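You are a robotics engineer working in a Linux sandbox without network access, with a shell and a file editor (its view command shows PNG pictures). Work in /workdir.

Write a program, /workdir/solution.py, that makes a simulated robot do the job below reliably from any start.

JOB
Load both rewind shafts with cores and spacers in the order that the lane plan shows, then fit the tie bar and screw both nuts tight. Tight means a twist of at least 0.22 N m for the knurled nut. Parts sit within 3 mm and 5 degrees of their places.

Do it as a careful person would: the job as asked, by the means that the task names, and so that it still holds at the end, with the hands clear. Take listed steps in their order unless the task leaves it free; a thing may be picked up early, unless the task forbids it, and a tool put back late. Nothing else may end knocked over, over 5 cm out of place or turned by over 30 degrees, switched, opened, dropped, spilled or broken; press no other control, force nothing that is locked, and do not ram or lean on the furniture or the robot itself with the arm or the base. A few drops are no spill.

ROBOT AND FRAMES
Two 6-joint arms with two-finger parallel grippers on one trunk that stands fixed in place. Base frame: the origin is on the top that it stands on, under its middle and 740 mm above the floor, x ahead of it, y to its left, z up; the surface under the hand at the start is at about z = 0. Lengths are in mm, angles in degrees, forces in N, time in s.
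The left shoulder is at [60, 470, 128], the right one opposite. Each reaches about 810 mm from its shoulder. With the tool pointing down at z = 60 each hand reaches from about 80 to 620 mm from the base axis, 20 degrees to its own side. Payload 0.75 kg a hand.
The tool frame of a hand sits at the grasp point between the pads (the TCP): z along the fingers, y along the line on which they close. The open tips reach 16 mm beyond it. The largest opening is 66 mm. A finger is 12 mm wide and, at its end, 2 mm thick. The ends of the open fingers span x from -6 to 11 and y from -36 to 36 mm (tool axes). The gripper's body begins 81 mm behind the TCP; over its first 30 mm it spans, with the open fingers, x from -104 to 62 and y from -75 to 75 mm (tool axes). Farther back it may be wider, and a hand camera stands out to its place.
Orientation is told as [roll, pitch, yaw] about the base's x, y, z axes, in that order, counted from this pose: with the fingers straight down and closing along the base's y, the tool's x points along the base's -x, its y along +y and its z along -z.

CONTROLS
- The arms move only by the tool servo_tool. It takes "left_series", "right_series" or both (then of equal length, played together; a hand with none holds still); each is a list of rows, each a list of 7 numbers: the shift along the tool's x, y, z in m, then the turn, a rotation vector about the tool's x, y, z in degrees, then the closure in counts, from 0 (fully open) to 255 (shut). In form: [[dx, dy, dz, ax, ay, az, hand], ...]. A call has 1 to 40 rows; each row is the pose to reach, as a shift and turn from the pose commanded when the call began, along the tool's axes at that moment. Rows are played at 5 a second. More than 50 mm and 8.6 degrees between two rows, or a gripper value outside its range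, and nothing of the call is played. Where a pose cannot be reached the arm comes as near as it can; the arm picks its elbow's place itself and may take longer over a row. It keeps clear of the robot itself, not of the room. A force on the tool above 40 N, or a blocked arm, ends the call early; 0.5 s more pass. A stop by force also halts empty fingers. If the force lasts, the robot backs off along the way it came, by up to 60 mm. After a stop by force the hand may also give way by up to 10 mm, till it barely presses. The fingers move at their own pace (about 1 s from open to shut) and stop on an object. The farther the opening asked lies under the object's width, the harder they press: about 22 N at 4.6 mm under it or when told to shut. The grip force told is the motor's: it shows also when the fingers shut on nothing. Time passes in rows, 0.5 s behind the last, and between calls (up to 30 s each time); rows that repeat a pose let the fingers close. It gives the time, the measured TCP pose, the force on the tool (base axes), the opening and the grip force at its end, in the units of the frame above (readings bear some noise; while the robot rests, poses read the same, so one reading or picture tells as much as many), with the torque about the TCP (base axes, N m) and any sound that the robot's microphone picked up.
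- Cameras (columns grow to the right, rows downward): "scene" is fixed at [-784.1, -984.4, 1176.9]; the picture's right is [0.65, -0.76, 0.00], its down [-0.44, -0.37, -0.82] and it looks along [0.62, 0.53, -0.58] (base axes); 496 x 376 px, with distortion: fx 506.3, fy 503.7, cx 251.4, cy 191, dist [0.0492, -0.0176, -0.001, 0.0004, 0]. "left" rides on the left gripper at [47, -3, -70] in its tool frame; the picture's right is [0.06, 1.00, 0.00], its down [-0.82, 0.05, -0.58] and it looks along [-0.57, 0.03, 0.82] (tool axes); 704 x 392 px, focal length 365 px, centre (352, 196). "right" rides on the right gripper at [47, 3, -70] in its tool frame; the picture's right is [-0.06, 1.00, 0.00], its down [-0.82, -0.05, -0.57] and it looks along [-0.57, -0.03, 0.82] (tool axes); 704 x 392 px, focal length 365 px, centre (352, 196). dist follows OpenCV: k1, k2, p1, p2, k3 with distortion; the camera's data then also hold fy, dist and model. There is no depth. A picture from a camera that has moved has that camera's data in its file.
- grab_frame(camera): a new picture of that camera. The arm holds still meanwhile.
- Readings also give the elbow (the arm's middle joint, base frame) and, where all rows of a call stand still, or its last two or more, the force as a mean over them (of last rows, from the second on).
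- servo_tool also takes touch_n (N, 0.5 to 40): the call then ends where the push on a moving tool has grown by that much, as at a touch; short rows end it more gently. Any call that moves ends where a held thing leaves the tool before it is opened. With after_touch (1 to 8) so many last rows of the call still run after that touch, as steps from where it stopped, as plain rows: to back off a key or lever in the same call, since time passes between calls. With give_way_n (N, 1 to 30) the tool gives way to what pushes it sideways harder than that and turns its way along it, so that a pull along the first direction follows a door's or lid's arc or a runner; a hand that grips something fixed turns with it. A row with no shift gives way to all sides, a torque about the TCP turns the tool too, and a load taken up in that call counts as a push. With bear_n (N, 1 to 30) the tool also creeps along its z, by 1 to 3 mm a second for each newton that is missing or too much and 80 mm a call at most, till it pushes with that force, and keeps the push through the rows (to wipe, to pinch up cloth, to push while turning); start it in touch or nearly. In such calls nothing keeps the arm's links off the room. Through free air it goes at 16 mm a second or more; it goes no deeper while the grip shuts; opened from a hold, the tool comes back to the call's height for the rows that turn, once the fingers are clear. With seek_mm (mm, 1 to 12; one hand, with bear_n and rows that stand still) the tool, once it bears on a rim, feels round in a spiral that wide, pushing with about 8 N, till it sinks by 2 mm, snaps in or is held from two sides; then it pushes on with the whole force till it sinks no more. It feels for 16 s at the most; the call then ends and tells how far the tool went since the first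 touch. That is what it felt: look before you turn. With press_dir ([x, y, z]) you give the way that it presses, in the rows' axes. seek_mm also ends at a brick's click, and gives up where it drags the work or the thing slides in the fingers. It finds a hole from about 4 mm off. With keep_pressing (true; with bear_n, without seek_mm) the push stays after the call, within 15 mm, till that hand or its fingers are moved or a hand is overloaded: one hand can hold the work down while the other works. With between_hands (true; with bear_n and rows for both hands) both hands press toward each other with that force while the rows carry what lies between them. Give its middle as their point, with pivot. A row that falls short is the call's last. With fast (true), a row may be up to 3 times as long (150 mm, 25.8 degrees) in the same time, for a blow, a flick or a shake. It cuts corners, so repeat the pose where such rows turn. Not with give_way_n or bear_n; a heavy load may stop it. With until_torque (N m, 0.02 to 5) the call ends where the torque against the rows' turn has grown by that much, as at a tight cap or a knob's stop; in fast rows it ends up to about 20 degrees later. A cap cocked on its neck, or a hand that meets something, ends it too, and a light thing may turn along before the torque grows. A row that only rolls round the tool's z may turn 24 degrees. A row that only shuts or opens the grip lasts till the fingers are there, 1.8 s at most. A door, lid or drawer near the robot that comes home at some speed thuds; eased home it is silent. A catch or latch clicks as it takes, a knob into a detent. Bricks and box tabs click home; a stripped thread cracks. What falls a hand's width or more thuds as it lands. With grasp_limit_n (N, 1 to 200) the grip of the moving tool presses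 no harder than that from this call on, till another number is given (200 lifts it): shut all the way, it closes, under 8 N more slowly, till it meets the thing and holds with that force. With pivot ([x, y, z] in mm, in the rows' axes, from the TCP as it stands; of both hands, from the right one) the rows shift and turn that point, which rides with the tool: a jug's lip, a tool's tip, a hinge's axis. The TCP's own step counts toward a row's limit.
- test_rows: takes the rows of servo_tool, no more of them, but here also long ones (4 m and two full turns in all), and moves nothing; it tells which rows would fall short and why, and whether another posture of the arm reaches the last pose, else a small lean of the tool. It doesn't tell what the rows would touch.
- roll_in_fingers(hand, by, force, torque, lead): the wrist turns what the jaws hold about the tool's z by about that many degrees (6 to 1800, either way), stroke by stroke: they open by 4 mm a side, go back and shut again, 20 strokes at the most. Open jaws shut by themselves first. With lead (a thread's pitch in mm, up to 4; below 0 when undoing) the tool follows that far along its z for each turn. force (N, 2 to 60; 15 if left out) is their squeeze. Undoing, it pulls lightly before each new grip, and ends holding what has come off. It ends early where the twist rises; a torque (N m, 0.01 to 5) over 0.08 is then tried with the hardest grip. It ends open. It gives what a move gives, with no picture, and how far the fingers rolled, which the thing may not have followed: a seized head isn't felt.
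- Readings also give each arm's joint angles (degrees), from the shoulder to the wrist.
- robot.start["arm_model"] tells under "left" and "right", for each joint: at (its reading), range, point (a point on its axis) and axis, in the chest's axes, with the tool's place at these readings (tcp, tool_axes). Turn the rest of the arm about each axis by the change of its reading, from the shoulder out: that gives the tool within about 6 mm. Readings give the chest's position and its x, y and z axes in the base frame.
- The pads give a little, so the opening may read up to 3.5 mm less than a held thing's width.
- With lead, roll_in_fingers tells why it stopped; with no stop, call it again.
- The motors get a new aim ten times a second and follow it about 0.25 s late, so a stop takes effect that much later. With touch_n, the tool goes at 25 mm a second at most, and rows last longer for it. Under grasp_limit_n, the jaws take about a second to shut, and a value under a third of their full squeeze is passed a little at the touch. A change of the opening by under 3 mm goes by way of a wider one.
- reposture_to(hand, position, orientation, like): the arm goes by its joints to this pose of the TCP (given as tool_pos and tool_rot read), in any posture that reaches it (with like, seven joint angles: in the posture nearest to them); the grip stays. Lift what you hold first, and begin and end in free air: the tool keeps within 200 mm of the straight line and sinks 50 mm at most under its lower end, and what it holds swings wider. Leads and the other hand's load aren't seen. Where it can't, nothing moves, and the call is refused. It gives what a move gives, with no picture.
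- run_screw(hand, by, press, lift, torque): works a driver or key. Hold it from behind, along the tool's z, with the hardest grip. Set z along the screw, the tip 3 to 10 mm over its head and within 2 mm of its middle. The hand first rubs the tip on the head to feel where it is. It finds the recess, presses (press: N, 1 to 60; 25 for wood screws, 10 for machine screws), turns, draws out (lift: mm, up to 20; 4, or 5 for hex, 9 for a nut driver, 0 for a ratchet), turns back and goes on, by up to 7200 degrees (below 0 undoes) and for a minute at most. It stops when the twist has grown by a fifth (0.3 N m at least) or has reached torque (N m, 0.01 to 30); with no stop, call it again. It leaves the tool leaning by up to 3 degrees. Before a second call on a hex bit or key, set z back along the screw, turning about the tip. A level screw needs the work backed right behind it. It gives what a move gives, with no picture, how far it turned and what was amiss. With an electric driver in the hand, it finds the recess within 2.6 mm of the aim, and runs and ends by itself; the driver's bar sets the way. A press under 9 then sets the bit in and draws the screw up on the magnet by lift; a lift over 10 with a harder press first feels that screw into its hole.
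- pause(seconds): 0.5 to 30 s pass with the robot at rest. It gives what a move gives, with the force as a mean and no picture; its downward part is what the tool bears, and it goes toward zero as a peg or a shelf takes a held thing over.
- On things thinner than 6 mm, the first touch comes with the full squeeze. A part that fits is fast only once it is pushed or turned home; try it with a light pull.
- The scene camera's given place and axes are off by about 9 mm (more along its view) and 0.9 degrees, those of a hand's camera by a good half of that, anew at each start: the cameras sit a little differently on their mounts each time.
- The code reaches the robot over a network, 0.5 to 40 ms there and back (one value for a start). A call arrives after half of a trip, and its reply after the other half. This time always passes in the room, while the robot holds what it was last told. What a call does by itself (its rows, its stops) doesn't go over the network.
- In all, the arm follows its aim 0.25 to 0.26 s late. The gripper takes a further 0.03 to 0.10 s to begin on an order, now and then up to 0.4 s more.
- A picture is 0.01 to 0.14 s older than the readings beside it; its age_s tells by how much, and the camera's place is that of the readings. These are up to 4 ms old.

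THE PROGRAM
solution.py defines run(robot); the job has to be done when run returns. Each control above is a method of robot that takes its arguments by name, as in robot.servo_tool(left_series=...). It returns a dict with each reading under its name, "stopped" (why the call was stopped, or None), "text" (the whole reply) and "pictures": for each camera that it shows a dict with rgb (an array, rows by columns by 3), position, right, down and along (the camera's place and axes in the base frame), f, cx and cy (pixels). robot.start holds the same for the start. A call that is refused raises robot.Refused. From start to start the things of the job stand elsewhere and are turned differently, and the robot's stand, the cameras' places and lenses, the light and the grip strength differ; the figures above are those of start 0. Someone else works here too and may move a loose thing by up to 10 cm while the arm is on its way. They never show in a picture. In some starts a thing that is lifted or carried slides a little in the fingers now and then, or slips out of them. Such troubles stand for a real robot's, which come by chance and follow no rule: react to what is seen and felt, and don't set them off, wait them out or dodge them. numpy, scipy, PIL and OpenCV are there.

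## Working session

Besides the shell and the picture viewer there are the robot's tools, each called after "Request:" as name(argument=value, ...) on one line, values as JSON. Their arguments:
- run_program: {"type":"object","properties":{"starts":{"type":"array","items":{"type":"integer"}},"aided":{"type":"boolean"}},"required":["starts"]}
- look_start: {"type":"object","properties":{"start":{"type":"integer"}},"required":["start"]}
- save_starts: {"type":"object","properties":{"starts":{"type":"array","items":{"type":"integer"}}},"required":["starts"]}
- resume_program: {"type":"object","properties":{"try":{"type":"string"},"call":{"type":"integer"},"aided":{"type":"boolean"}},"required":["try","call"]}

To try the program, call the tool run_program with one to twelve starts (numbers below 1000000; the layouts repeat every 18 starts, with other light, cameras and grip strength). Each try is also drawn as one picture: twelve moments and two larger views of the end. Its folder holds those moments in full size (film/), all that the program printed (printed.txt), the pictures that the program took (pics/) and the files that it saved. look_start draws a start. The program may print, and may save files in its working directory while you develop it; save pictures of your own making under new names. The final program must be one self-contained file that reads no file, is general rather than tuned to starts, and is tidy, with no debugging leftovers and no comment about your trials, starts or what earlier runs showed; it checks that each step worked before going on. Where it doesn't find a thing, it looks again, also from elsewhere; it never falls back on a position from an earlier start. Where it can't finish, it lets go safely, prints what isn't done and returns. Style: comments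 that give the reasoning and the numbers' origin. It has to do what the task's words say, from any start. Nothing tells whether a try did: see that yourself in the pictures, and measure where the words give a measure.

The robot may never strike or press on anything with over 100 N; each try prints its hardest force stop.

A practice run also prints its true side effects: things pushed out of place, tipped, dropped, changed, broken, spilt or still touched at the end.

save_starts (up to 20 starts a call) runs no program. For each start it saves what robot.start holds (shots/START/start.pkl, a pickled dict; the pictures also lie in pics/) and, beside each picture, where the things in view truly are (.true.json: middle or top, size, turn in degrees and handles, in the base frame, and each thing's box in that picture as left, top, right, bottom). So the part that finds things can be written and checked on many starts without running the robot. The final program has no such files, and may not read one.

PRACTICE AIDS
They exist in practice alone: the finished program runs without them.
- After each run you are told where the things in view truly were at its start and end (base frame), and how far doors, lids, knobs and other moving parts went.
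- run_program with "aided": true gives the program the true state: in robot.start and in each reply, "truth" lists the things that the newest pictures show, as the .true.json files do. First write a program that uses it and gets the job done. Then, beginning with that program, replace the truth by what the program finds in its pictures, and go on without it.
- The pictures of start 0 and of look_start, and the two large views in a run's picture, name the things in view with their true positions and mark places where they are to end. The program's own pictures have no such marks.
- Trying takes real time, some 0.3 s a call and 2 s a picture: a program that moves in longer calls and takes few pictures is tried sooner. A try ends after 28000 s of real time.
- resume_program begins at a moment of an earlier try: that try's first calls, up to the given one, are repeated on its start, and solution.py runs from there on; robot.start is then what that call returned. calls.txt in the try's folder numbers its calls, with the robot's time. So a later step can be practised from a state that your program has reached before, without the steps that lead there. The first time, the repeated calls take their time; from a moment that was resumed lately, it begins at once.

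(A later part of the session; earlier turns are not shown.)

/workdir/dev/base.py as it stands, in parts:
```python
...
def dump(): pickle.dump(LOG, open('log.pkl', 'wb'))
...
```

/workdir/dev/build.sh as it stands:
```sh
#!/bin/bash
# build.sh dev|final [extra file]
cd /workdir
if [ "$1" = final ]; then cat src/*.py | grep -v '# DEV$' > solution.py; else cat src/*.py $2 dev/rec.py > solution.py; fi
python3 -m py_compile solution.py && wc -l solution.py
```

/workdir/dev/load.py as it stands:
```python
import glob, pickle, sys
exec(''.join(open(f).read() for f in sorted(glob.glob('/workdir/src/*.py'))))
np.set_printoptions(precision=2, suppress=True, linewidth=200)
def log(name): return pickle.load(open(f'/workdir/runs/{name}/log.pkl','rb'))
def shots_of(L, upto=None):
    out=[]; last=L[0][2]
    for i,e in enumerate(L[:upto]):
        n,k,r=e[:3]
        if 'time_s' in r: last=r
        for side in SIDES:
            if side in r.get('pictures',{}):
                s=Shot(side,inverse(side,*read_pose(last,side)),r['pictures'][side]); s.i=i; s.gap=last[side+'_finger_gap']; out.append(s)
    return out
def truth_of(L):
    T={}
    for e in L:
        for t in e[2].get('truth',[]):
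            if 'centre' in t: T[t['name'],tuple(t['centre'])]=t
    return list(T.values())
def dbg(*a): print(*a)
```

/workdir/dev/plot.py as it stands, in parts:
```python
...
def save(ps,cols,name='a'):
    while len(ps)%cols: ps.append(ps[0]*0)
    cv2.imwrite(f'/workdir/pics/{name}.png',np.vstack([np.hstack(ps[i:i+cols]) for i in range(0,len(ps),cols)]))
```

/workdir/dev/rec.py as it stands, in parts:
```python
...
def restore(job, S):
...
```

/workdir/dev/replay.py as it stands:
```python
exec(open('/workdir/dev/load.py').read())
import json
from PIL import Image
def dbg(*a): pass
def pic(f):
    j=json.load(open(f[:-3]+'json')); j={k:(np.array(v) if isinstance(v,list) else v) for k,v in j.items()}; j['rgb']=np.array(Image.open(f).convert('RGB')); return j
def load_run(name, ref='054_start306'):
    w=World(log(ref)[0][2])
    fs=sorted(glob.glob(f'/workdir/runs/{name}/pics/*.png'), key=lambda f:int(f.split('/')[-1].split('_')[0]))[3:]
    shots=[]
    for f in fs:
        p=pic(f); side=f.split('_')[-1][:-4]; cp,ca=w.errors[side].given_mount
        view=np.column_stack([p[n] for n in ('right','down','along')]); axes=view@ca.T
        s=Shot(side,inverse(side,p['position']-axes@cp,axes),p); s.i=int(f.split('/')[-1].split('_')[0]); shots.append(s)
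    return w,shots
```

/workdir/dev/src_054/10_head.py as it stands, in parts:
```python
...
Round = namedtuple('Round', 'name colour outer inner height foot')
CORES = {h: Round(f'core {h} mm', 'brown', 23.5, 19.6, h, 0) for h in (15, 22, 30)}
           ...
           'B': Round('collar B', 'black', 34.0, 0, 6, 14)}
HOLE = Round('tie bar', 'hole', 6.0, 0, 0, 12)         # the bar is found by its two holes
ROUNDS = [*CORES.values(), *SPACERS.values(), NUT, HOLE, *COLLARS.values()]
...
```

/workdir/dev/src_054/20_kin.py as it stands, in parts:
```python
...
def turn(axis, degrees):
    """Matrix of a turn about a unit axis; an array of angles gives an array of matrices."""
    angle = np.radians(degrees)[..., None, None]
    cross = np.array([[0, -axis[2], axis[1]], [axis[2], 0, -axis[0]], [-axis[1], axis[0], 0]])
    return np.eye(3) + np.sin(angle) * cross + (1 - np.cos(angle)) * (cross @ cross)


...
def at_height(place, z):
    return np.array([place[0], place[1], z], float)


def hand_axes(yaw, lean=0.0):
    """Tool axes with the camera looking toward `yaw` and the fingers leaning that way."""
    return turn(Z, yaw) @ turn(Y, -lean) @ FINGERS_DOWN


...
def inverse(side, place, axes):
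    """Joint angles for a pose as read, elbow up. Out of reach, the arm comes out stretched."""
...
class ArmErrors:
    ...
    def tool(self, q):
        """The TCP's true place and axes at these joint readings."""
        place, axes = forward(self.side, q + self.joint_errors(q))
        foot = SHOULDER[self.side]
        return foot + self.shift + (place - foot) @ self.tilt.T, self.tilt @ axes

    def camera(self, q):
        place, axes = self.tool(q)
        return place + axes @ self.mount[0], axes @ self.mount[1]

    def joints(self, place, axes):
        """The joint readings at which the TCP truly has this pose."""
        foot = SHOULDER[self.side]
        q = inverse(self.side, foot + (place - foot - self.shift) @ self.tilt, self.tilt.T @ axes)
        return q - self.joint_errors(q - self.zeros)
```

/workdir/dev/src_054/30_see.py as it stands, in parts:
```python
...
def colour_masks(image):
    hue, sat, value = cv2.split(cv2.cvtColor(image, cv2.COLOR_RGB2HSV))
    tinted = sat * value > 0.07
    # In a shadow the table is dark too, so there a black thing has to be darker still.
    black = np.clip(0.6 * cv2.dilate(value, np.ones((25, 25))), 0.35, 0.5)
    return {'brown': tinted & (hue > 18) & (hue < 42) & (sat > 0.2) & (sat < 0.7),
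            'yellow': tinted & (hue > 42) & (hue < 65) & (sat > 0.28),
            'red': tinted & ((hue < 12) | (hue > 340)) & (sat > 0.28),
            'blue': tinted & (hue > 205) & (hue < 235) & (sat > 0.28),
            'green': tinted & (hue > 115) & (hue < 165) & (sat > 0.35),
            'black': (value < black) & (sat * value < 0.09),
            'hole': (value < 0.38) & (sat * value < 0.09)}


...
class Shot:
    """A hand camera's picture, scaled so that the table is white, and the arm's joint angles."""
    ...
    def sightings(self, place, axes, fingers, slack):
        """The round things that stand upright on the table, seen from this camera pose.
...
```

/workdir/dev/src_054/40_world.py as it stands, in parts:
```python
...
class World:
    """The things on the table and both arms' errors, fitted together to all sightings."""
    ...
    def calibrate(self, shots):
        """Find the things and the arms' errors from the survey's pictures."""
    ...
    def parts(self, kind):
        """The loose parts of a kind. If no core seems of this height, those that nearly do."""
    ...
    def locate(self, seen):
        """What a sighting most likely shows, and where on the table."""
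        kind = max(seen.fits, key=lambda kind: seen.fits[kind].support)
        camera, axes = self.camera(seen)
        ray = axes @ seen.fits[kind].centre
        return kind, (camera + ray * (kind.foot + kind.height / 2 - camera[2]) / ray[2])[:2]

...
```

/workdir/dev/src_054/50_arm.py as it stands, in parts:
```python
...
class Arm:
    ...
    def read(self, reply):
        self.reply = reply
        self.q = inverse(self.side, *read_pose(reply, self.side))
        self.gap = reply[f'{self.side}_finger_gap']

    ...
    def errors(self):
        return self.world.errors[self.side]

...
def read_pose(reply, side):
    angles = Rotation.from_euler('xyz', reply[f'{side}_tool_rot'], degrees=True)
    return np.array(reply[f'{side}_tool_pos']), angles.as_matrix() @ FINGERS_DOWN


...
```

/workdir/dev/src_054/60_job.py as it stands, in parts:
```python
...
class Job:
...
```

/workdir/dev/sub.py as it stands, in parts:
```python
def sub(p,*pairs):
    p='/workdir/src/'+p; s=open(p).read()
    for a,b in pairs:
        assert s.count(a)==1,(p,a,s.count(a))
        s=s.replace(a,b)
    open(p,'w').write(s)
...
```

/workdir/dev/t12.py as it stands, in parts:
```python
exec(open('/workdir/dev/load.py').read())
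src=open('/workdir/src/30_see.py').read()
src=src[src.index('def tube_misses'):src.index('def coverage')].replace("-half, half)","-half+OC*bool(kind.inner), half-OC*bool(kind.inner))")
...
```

View /tmp/a.png

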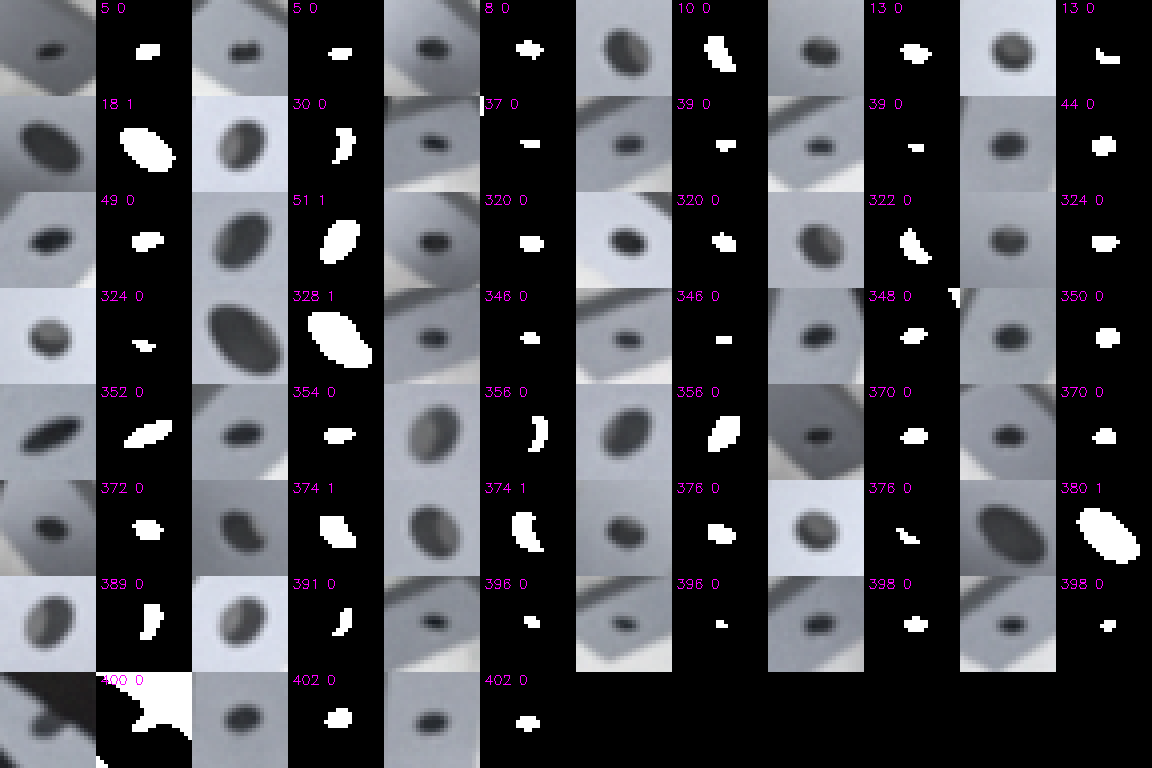

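```bash
cd /workdir; cat > dev/holes.py <<'E'
import sys, glob, pickle, numpy as np, cv2
exec(open('/workdir/dev/load.py').read()); exec(open('/workdir/dev/rec.py').read()); dbg=lambda *a:None
class FR:
    def __init__(s,st): s.start=st
V=[(25,0.6,0.38,0.38),(25,0.6,0.35,0.5),(25,0.6,0.38,0.62),(13,0.65,0.38,0.65),(13,0.7,0.35,0.7),(25,0.55,0.38,0.55)]
rows=[]
for d in sys.argv[2:]:
    L=pickle.load(open(d+'/log.pkl','rb'))
    sts=sorted(glob.glob(d+'/state*.pkl'),key=lambda f:int(f.split('state')[-1][:-4]))
    job=Job(FR(L[0][2])); restore(job,pickle.load(open(sts[-1],'rb'))); w=job.world
    last=L[0][2]; count=0; bar=next((t for n,k,r in L for t in r.get('truth',[]) if t['name']=='tie bar'))
    for j,(n,k,r) in enumerate(L):
        if 'left_tool_pos' in r: last=r
        bar=next((t for t in r.get('truth',[]) if t['name']=='tie bar'),bar)
        if n!='grab_frame': continue
        side=k['camera']; count+=1
        if last[side+'_finger_gap']<62 or bar['centre'][2]>10: continue
        s=Shot(side,inverse(side,*read_pose(last,side)),r['pictures'][side])
        holes=[np.array(bar['centre'])+e*58*turn(Z,bar['yaw'])@X for e in (-1,1)]
        hue, sat, value = cv2.split(cv2.cvtColor(cv2.GaussianBlur(s.image,(0,0),0.7), cv2.COLOR_RGB2HSV))
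        res=[]
        for kk,f,lo,hi in V:
            s.masks={'hole':(value<np.clip(f*cv2.dilate(value,np.ones((kk,kk))),lo,hi))&(sat*value<0.09)}
            res.append([w.locate(o)[1] for o in w.sightings(s)])
        rows.append((d,j,count,w.camera(s)[0],holes,res))
pickle.dump(rows,open(sys.argv[1],'wb'))
E
cat > dev/holes2.py <<'E'
import pickle, numpy as np
from numpy.linalg import norm
from collections import defaultdict
rows=pickle.load(open('/tmp/b1.pkl','rb'))+pickle.load(open('/tmp/b2.pkl','rb'))
nv=len(rows[0][-1])
for v in range(nv):
    per=defaultdict(int); pl=defaultdict(list); false=0; near=[0,0]
    for d,j,count,cam,holes,res in rows:
        false+=sum(all(norm(p-h[:2])>14 for h in holes) for p in res[v])
        for i,h in enumerate(holes):
            hit=[p for p in res[v] if norm(p-h[:2])<14]
            if count<=24: per[d,i]+=bool(hit)
            pl[d,tuple((h//20))]+=hit
        if cam[2]<170 and norm((holes[0]+holes[1])[:2]/2-cam[:2])<75: near[0]+=any(norm(p-h[:2])<14 for p in res[v] for h in holes); near[1]+=1
    c=np.array(list(per.values())); e=np.concatenate([norm(np.array(p)-np.median(p,0),axis=1) for p in pl.values() if len(p)>2])
    print(v,'survey mean',c.mean().round(2),'<2:',(c<2).sum(),'<3:',(c<3).sum(),'of',len(c),'false',false,'near',near,'scatter',np.percentile(e,[50,90,99]).round(2))
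E
python3 dev/holes.py /tmp/b1.pkl runs/051_* runs/042_* > /tmp/b1.txt 2>&1 & python3 dev/holes.py /tmp/b2.pkl runs/038_* runs/054_*; wait; cat /tmp/b1.txt; python3 dev/holes2.py
```

```text
0 survey mean 6.25 <2: 1 <3: 5 of 92 false 33 near [44, 47] scatter [0.28 0.6  1.16]
1 survey mean 8.95 <2: 0 <3: 0 of 92 false 76 near [44, 47] scatter [0.28 0.59 1.16]
2 survey mean 8.22 <2: 1 <3: 1 of 92 false 82 near [44, 47] scatter [0.26 0.55 0.92]
3 survey mean 8.66 <2: 0 <3: 0 of 92 false 96 near [44, 47] scatter [0.27 0.55 1.  ]
4 survey mean 8.48 <2: 0 <3: 0 of 92 false 96 near [44, 47] scatter [0.26 0.55 0.97]
5 survey mean 8.86 <2: 0 <3: 0 of 92 false 82 near [44, 47] scatter [0.28 0.58 0.99]
```

```bash
cd /workdir; python3 - <<'E'
import pickle, numpy as np, itertools
from numpy.linalg import norm
from collections import defaultdict
rows=pickle.load(open('/tmp/b1.pkl','rb'))+pickle.load(open('/tmp/b2.pkl','rb'))
F=defaultdict(list); H={}
for d,j,count,cam,holes,res in rows:
    H[d]=holes
    F[d]+=[(j,p) for p in res[1] if all(norm(p-h[:2])>14 for h in holes)]
    if cam[2]<170 and norm((holes[0]+holes[1])[:2]/2-cam[:2])<75 and not res[1]: print('near miss',d,j,cam.round(),holes)
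for d,f in F.items():
    if f: print(d[5:],[(j,p.round().astype(int).tolist()) for j,p in f], 'PAIR' if any(abs(norm(p-q[:2])-116)<4 for j,p in f for q in [x for _,x in f]+H[d]) else '')
E
```

```text
near miss runs/042_start57 215 [ 333. -240.  104.] [array([ 317.84007738, -268.88295296,    6.        ]), array([ 208.15992262, -231.11704704,    6.        ])]
near miss runs/038_start57 212 [ 333. -240.  102.] [array([ 317.84007738, -268.88295296,    6.        ]), array([ 208.15992262, -231.11704704,    6.        ])]
near miss runs/054_start312 215 [185.  29. 121.] [array([165.16283169, -96.50217201,   6.        ]), array([204.83716831,  12.50217201,   6.        ])]
051_start1219 [(22, [566, 84]), (24, [597, 270]), (24, [604, 310])] 
051_start1223 [(8, [566, 300]), (18, [600, 305]), (20, [595, 259]), (22, [560, 330]), (24, [564, 279]), (24, [564, 318])] 
051_start301 [(8, [597, 247]), (14, [575, 77]), (24, [596, 268]), (24, [603, 308]), (43, [588, 258])] 
051_start302 [(22, [610, 56])] 
051_start303 [(8, [582, 259]), (8, [580, 220]), (22, [579, 293]), (24, [578, 241]), (24, [580, 281])] 
051_start305 [(8, [564, 301]), (22, [566, 93]), (24, [563, 278])] 
051_start49 [(8, [605, 286]), (8, [598, 248]), (24, [597, 268]), (24, [605, 308])] 
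042_start49 [(6, [268, 39]), (8, [606, 286]), (8, [599, 247]), (14, [576, 77]), (24, [599, 269]), (24, [606, 309])] 
042_start56 [(8, [392, -99])] 
042_start64 [(24, [610, 183]), (24, [617, 222])] 
042_start66 [(31, [346, 6])] 
042_start67 [(8, [606, 286]), (8, [599, 249]), (14, [576, 78]), (24, [612, 209]), (24, [598, 268]), (24, [604, 307])] 
042_start68 [(39, [320, -23])] PAIR
042_start69 [(8, [582, 260]), (16, [615, 293]), (22, [574, 250]), (22, [575, 291]), (24, [576, 239]), (24, [578, 279])] 
042_start70 [(31, [340, -85]), (283, [317, -124])] 
042_start71 [(6, [272, 33]), (8, [566, 301]), (24, [562, 279]), (24, [562, 319])] 
038_start103 [(8, [599, 249]), (24, [597, 268]), (24, [604, 308])] 
038_start53 [(8, [565, 300]), (20, [598, 300]), (24, [562, 278]), (24, [562, 318])] 
038_start54 [(31, [345, -19])] 
038_start56 [(8, [391, -99]), (225, [321, -79])] 
038_start61 [(8, [392, -93])] 
038_start63 [(78, [515, -478])] 
054_start307 [(22, [600, 147])] 
054_start309 [(8, [395, -97])] 
054_start314 [(292, [547, -81])] 
054_start318 [(31, [347, 9])] 
054_start319 [(8, [605, 287]), (8, [599, 248]), (24, [599, 269]), (24, [607, 308])] 
```

```bash
cd /workdir; grep -n "'hole'" src/*.py; python3 - <<'E'
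exec(open('dev/sub.py').read())
if "'hole'" in open('src/10_head.py').read():
    sub('10_head.py',("HOLE = Round('tie bar', 'hole', 6.0, 0, 0, 12)         #","HOLE = Round('tie bar', 'black', 6.0, 0, 0, 12)        #"))
    sub('30_see.py',("""            'black': (value < black) & (sat * value < 0.09),
            'hole': (value < 0.38) & (sat * value < 0.09)}""","""            'black': (value < black) & (sat * value < 0.09)}"""))
E
python3 - <<'E'
exec(open('/workdir/dev/replay.py').read())
for r in ('406','400','401','409'):
    w,shots=load_run('055_start'+r)
    w.calibrate(shots[:24])
    print(r,[(t.kind.name,t.place.round().astype(int).tolist(),len(t.sightings)) for t in w.things])
    print('   cores',[(t.place.round().astype(int).tolist(),[round(t.support[k]/t.support[t.kind],2) for k in CORES.values()]) for t in w.things if t.kind in CORES.values()])
    if r in('400','401'):
        for s in shots[24:]:
            cam=w.camera(s)[0]
            if cam[2]<160 and s.i<330: print('  ',s.i,cam.round(),[(w.locate(o)[0].name,w.locate(o)[1].round().tolist()) for o in w.sightings(s)])
E
```

```text
src/10_head.py:34:HOLE = Round('tie bar', 'hole', 6.0, 0, 0, 12)         # the bar is found by its two holes
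src/30_see.py:39:            'hole': (value < 0.38) & (sat * value < 0.09)}
406 [('core 30 mm', [259, 277], 8), ('core 15 mm', [250, 194], 9), ('core 15 mm', [171, 301], 8), ('spacer 15 mm', [74, -99], 6), ('spacer 22 mm', [420, 148], 11), ('spacer 22 mm', [450, 12], 12), ('nut', [197, 75], 12), ('core 22 mm', [451, -131], 12), ('spacer 15 mm', [202, -164], 13), ('spacer 30 mm', [201, -30], 11), ('collar B', [314, -32], 12), ('tie bar', [92, 33], 4), ('tie bar', [113, 147], 5), ('nut', [344, -179], 9), ('collar A', [315, 84], 3), ('core 22 mm', [429, 350], 7)]
   cores [([259, 277], [np.float64(0.1), np.float64(0.74), np.float64(1.0)]), ([250, 194], [np.float64(1.0), np.float64(0.49), np.float64(0.06)]), ([171, 301], [np.float64(1.0), np.float64(0.34), np.float64(0.29)]), ([451, -131], [np.float64(0.35), np.float64(1.0), np.float64(0.08)]), ([429, 350], [np.float64(0.45), np.float64(1.0), np.float64(0.05)])]
400 [('core 15 mm', [238, 250], 11), ('nut', [476, 89], 13), ('tie bar', [97, -56], 6), ('core 15 mm', [246, 64], 12), ('core 22 mm', [253, -403], 7), ('spacer 15 mm', [489, -106], 10), ('spacer 15 mm', [296, -202], 10), ('spacer 22 mm', [192, -165], 12), ('tie bar', [209, -26], 12), ('core 22 mm', [455, 309], 9), ('spacer 22 mm', [471, 218], 9), ('collar A', [367, 39], 11), ('collar B', [368, -77], 8), ('spacer 30 mm', [370, -371], 7), ('nut', [501, -284], 9), ('core 30 mm', [366, 368], 6)]
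   cores [([238, 250], [np.float64(1.0), np.float64(0.8), np.float64(0.32)]), ([246, 64], [np.float64(1.0), np.float64(0.26), np.float64(0.04)]), ([253, -403], [np.float64(0.51), np.float64(1.0), np.float64(0.3)]), ([455, 309], [np.float64(0.25), np.float64(1.0), np.float64(0.11)]), ([366, 368], [np.float64(0.0), np.float64(0.4), np.float64(1.0)])]
   74 [222. 108. 122.] [('core 15 mm', [246.0, 64.0])]
   101 [ 248. -228.  127.] [('spacer 15 mm', [296.0, -202.0]), ('collar B', [368.0, -77.0])]
   130 [435. 254. 121.] [('spacer 22 mm', [470.0, 218.0])]
   156 [ 201. -414.  128.] [('core 22 mm', [254.0, -403.0]), ('spacer 30 mm', [371.0, -371.0])]
   194 [206. 289. 121.] [('core 15 mm', [238.0, 250.0])]
   217 [ 437. -142.  124.] [('spacer 15 mm', [489.0, -106.0])]
   240 [ 283. -389.  108.] [('spacer 30 mm', [371.0, -371.0])]
   265 [273. 368.  97.] [('core 22 mm', [331.0, 426.0]), ('core 22 mm', [455.0, 309.0])]
401 [('core 30 mm', [268, 147], 14), ('core 15 mm', [74, -106], 7), ('nut', [364, 142], 11), ('core 15 mm', [177, -146], 11), ('spacer 15 mm', [260, -235], 10), ('spacer 15 mm', [252, -321], 7), ('tie bar', [494, -36], 12), ('core 22 mm', [422, 258], 10), ('spacer 22 mm', [490, 123], 12), ('collar A', [365, -60], 9), ('tie bar', [506, -151], 7), ('collar B', [366, -176], 6), ('spacer 22 mm', [389, -295], 7), ('nut', [458, -247], 7), ('spacer 30 mm', [449, -373], 4), ('core 22 mm', [367, -452], 4)]
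   cores [([268, 147], [np.float64(0.14), np.float64(0.38), np.float64(1.0)]), ([74, -106], [np.float64(1.0), np.float64(0.07), np.float64(0.0)]), ([177, -146], [np.float64(1.0), np.float64(0.48), np.float64(0.15)]), ([422, 258], [np.float64(0.43), np.float64(1.0), np.float64(0.25)]), ([367, -452], [np.float64(0.14), np.float64(1.0), np.float64(0.1)])]
   73 [ 151. -201.  135.] [('core 15 mm', [73.0, -104.0]), ('core 15 mm', [177.0, -145.0])]
   113 [ 201. -359.  137.] [('spacer 15 mm', [252.0, -321.0]), ('spacer 22 mm', [390.0, -294.0])]
   145 [ 347. -340.  137.] [('spacer 30 mm', [450.0, -373.0]), ('spacer 22 mm', [389.0, -294.0]), ('nut', [458.0, -247.0])]
   167 [ 305. -455.  136.] [('core 22 mm', [368.0, -452.0])]
   190 [  57. -165.  137.] [('core 30 mm', [26.0, -133.0])]
   255 [  -5. -189.  136.] [('core 15 mm', [31.0, -136.0])]
   282 [ 197. -225.  137.] [('spacer 15 mm', [260.0, -235.0])]
   302 [ 402. -413.  135.] [('spacer 30 mm', [450.0, -373.0])]
   324 [232.  41.  99.] [('core 30 mm', [268.0, 148.0])]
409 [('core 30 mm', [431, 111], 10), ('core 15 mm', [288, 284], 6), ('core 22 mm', [210, 296], 8), ('nut', [95, 341], 2), ('tie bar', [162, 110], 9), ('tie bar', [108, 8], 5), ('spacer 15 mm', [215, -161], 11), ('spacer 15 mm', [61, -200], 6), ('collar B', [313, -22], 12), ('core 15 mm', [445, -28], 12), ('spacer 22 mm', [418, 270], 10), ('nut', [356, -142], 8), ('collar A', [312, 94], 5), ('core 22 mm', [447, -182], 11), ('spacer 30 mm', [370, -230], 9), ('spacer 22 mm', [365, -364], 5)]
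   cores [([431, 111], [np.float64(0.01), np.float64(0.25), np.float64(1.0)]), ([288, 284], [np.float64(1.0), np.float64(0.71), np.float64(0.05)]), ([210, 296], [np.float64(0.6), np.float64(1.0), np.float64(0.33)]), ([445, -28], [np.float64(1.0), np.float64(0.15), np.float64(0.0)]), ([447, -182], [np.float64(0.44), np.float64(1.0), np.float64(0.15)])]
```

```bash
cd /workdir; python3 - <<'E'
exec(open('/workdir/dev/replay.py').read())
ims=[]
for r,idx in (('400',(265,)),('401',(190,255))):
    w,shots=load_run('055_start'+r)
    w.calibrate(shots[:24])
    low=[s for s in shots[24:] if w.camera(s)[0][2]<160 and s.i>=idx[0]][:2]
    for s in low:
        ims.append(np.clip(s.image*200,0,255).astype(np.uint8))
        for o in w.sightings(s): print(r,s.i,w.locate(o)[1].round(),{k.name:(round(f.support*1e3,2),(w.camera(s)[0]+w.camera(s)[1]@f.centre).round(1).tolist()) for k,f in o.fits.items()})
Image.fromarray(np.vstack([np.hstack(ims[:2]),np.hstack(ims[2:4])])).save('/tmp/a.png')
E
```

```text
400 265 [331. 426.] {'core 22 mm': (np.float64(3.56), [325.3, 420.2, 19.1])}
400 265 [455. 309.] {'core 22 mm': (np.float64(6.25), [458.2, 308.0, 9.7])}
400 334 [326. 420.] {'core 30 mm': (np.float64(33.54), [328.0, 420.1, 13.2])}
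401 190 [  26. -133.] {'core 30 mm': (np.float64(3.5), [29.5, -136.1, 26.9])}
401 255 [  31. -136.] {'core 15 mm': (np.float64(33.22), [30.6, -136.2, 7.3]), 'core 22 mm': (np.float64(3.06), [31.7, -134.7, 1.5])}
```

View /tmp/a.png

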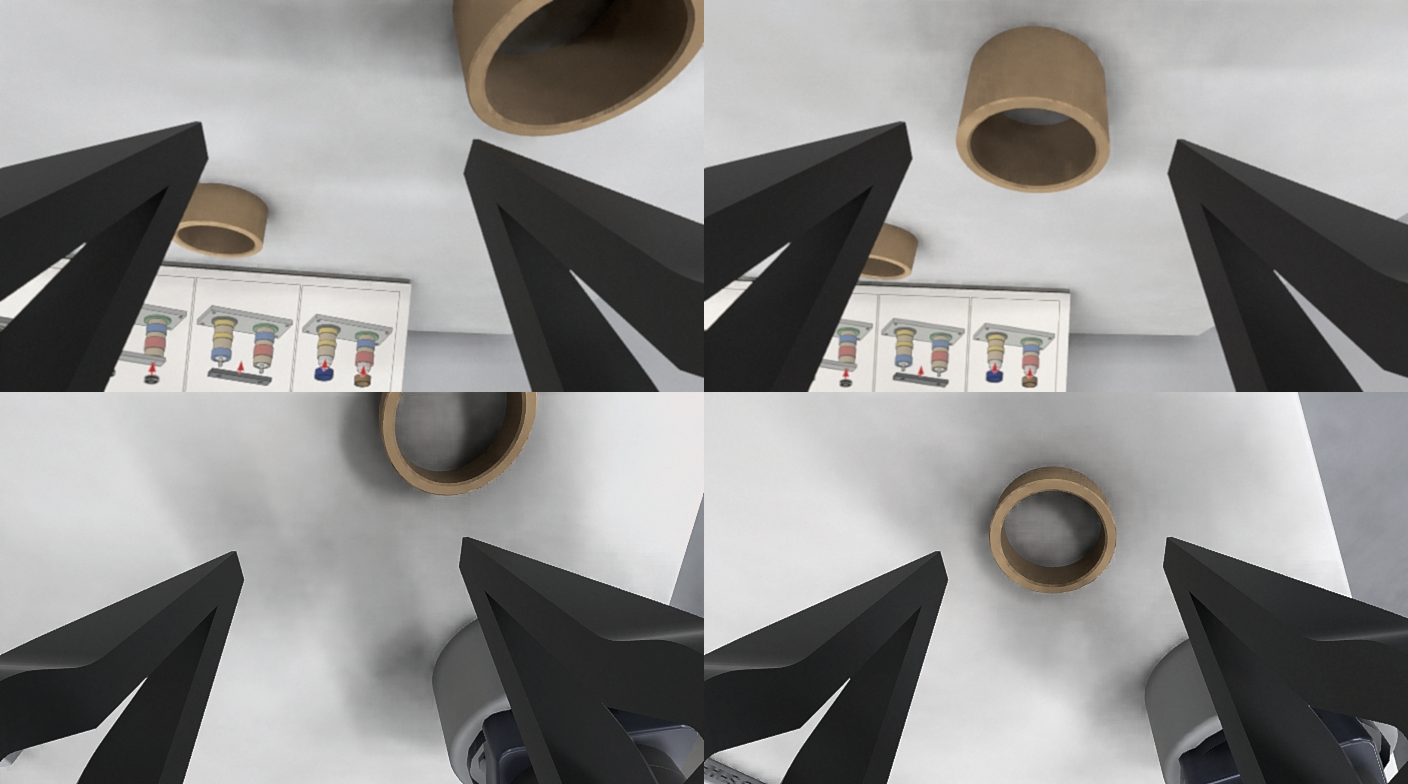

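```bash
cd /workdir; cat > dev/recal.py <<'E'
import sys, glob, pickle, numpy as np, cv2
exec(open('/workdir/dev/load.py').read()); exec(open('/workdir/dev/rec.py').read()); dbg=lambda *a:None
class FR:
    def __init__(s,st): s.start=st
want=Counter({'core 15 mm':2,'core 22 mm':2,'core 30 mm':1,'spacer 15 mm':2,'spacer 22 mm':2,'spacer 30 mm':1,'nut':2,'tie bar':2,'collar A':1,'collar B':1})
for d in sys.argv[1:]:
    L=pickle.load(open(d+'/log.pkl','rb'))
    def st(n):
        job=Job(FR(L[0][2])); restore(job,pickle.load(open(n,'rb'))); return job.world
    sts=sorted(glob.glob(d+'/state*.pkl'),key=lambda f:int(f.split('state')[-1][:-4])); old,best=st(sts[0]),st(sts[-1])
    shots=[s for s in shots_of(L,60) if s.i][:24]
    w=World(L[0][2]); t0=time.process_time(); w.calibrate(shots); t=time.process_time()-t0
    have=Counter(x.kind.name for x in w.things)
    def err(w): return max(norm(best.errors[s].tool(w.errors[s].joints(at_height(w.collars[c].place,150),hand_axes(y)))[0][:2]-best.collars[c].place) for s,c,y in (('left','A',-55),('right','B',55)))
    print(d[5:],f'old {err(old):.2f} new {err(w):.2f} cpu {t:.0f}',dict(want-have),dict(have-want),len(w.parts(HOLE)))
E
python3 dev/recal.py runs/051_* runs/042_* > /tmp/b1.txt 2>&1 & python3 dev/recal.py runs/038_* runs/054_*; wait; cat /tmp/b1.txt
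```

```text
038_start103 old 0.20 new 0.19 cpu 6 {} {} 2
038_start53 old 0.24 new 0.28 cpu 6 {} {} 2
038_start54 old 0.23 new 0.20 cpu 6 {} {} 2
038_start55 old 0.23 new 0.19 cpu 6 {} {} 2
038_start56 old 0.19 new 0.20 cpu 7 {} {} 2
038_start57 old 0.18 new 0.20 cpu 10 {} {} 2
038_start58 old 0.21 new 0.24 cpu 9 {} {} 2
038_start59 old 41.15 new 41.14 cpu 8 {} {} 2
038_start60 old 0.17 new 0.14 cpu 8 {} {} 2
038_start61 old 0.13 new 0.12 cpu 8 {} {} 2
038_start62 old 14.26 new 14.25 cpu 6 {} {} 2
038_start63 old 0.29 new 0.30 cpu 8 {} {} 2
054_start306 old 0.27 new 0.23 cpu 10 {} {} 2
054_start307 old 0.18 new 0.20 cpu 9 {'core 30 mm': 1} {'core 22 mm': 1} 2
054_start308 old 0.15 new 0.16 cpu 9 {} {} 2
054_start309 old 0.39 new 0.38 cpu 9 {} {} 2
054_start310 old 0.15 new 0.15 cpu 9 {} {} 2
054_start311 old 40.93 new 40.94 cpu 6 {} {} 2
054_start312 old 0.26 new 0.27 cpu 7 {} {} 2
054_start313 old 0.11 new 0.10 cpu 8 {} {'core 30 mm': 1} 2
054_start314 old 13.70 new 13.69 cpu 7 {} {} 2
054_start315 old 0.34 new 0.33 cpu 7 {} {} 2
054_start318 old 42.56 new 42.56 cpu 8 {} {} 2
054_start319 old 0.52 new 0.42 cpu 8 {} {} 2
051_start1219 old 0.26 new 0.23 cpu 7 {} {} 2
051_start1223 old 0.22 new 0.23 cpu 7 {} {} 2
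051_start300 old 42.20 new 42.19 cpu 6 {} {} 2
051_start301 old 0.22 new 0.27 cpu 8 {} {} 2
051_start302 old 0.47 new 0.46 cpu 8 {} {} 2
051_start303 old 0.55 new 0.56 cpu 9 {} {} 2
051_start304 old 3.98 new 3.96 cpu 8 {} {} 2
051_start305 old 0.16 new 0.18 cpu 9 {} {} 2
051_start49 old 0.39 new 0.36 cpu 8 {'nut': 1} {} 2
051_start70 old 4.02 new 4.01 cpu 7 {} {} 2
042_start49 old 0.37 new 0.38 cpu 11 {} {} 2
042_start56 old 0.22 new 0.21 cpu 8 {} {} 2
042_start57 old 0.39 new 0.40 cpu 8 {} {} 2
042_start64 old 0.23 new 0.19 cpu 9 {} {} 2
042_start65 old 0.37 new 0.37 cpu 9 {} {} 2
042_start66 old 42.71 new 42.70 cpu 10 {} {} 2
042_start67 old 0.44 new 0.50 cpu 7 {} {} 2
042_start68 old 0.19 new 0.23 cpu 6 {} {} 2
042_start69 old 0.38 new 0.41 cpu 7 {} {} 2
042_start70 old 3.65 new 3.63 cpu 7 {} {} 2
042_start71 old 0.14 new 0.15 cpu 8 {} {} 2
042_start72 old 0.17 new 0.16 cpu 9 {} {} 2
```

```bash
cd /workdir; cp -r src dev/src_056; dev/build.sh final; grep -n "dbg\|DEV\|truth\|pickle\|trace\|open(" solution.py; python3 dev/lint.py; cp solution.py dev/final_056.py; md5sum solution.py; sed -n 28,36p solution.py; grep -n -A12 "^def colour_masks" solution.py
```

```text
1500 solution.py
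unknown attrs {'SPREAD'}
unknown names set()
unused ['run', '_', '__init__']
long []
62477d07a4e372deb0c6d9c46b1196aa  solution.py
CORES = {h: Round(f'core {h} mm', 'brown', 23.5, 19.6, h, 0) for h in (15, 22, 30)}
SPACERS = {colour: Round(f'spacer {h} mm', colour, 26.0, 19.6, h, 0)
           for colour, h in (('yellow', 15), ('blue', 22), ('red', 30))}
NUT = Round('nut', 'black', 18.0, 0, 12, 5)            # the knurled head, on a 5 mm hub
COLLARS = {'A': Round('collar A', 'green', 34.0, 0, 6, 14),
           'B': Round('collar B', 'black', 34.0, 0, 6, 14)}
HOLE = Round('tie bar', 'black', 6.0, 0, 0, 12)        # the bar is found by its two holes
ROUNDS = [*CORES.values(), *SPACERS.values(), NUT, HOLE, *COLLARS.values()]

225:def colour_masks(image):
226-    hue, sat, value = cv2.split(cv2.cvtColor(image, cv2.COLOR_RGB2HSV))
227-    tinted = sat * value > 0.07
228-    # In a shadow the table is dark too, so there a black thing has to be darker still.
229-    black = np.clip(0.6 * cv2.dilate(value, np.ones((25, 25))), 0.35, 0.5)
230-    return {'brown': tinted & (hue > 18) & (hue < 42) & (sat > 0.2) & (sat < 0.7),
231-            'yellow': tinted & (hue > 42) & (hue < 65) & (sat > 0.28),
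232-            'red': tinted & ((hue < 12) | (hue > 340)) & (sat > 0.28),
233-            'blue': tinted & (hue > 205) & (hue < 235) & (sat > 0.28),
234-            'green': tinted & (hue > 115) & (hue < 165) & (sat > 0.35),
235-            'black': (value < black) & (sat * value < 0.09)}
236-
237-
```

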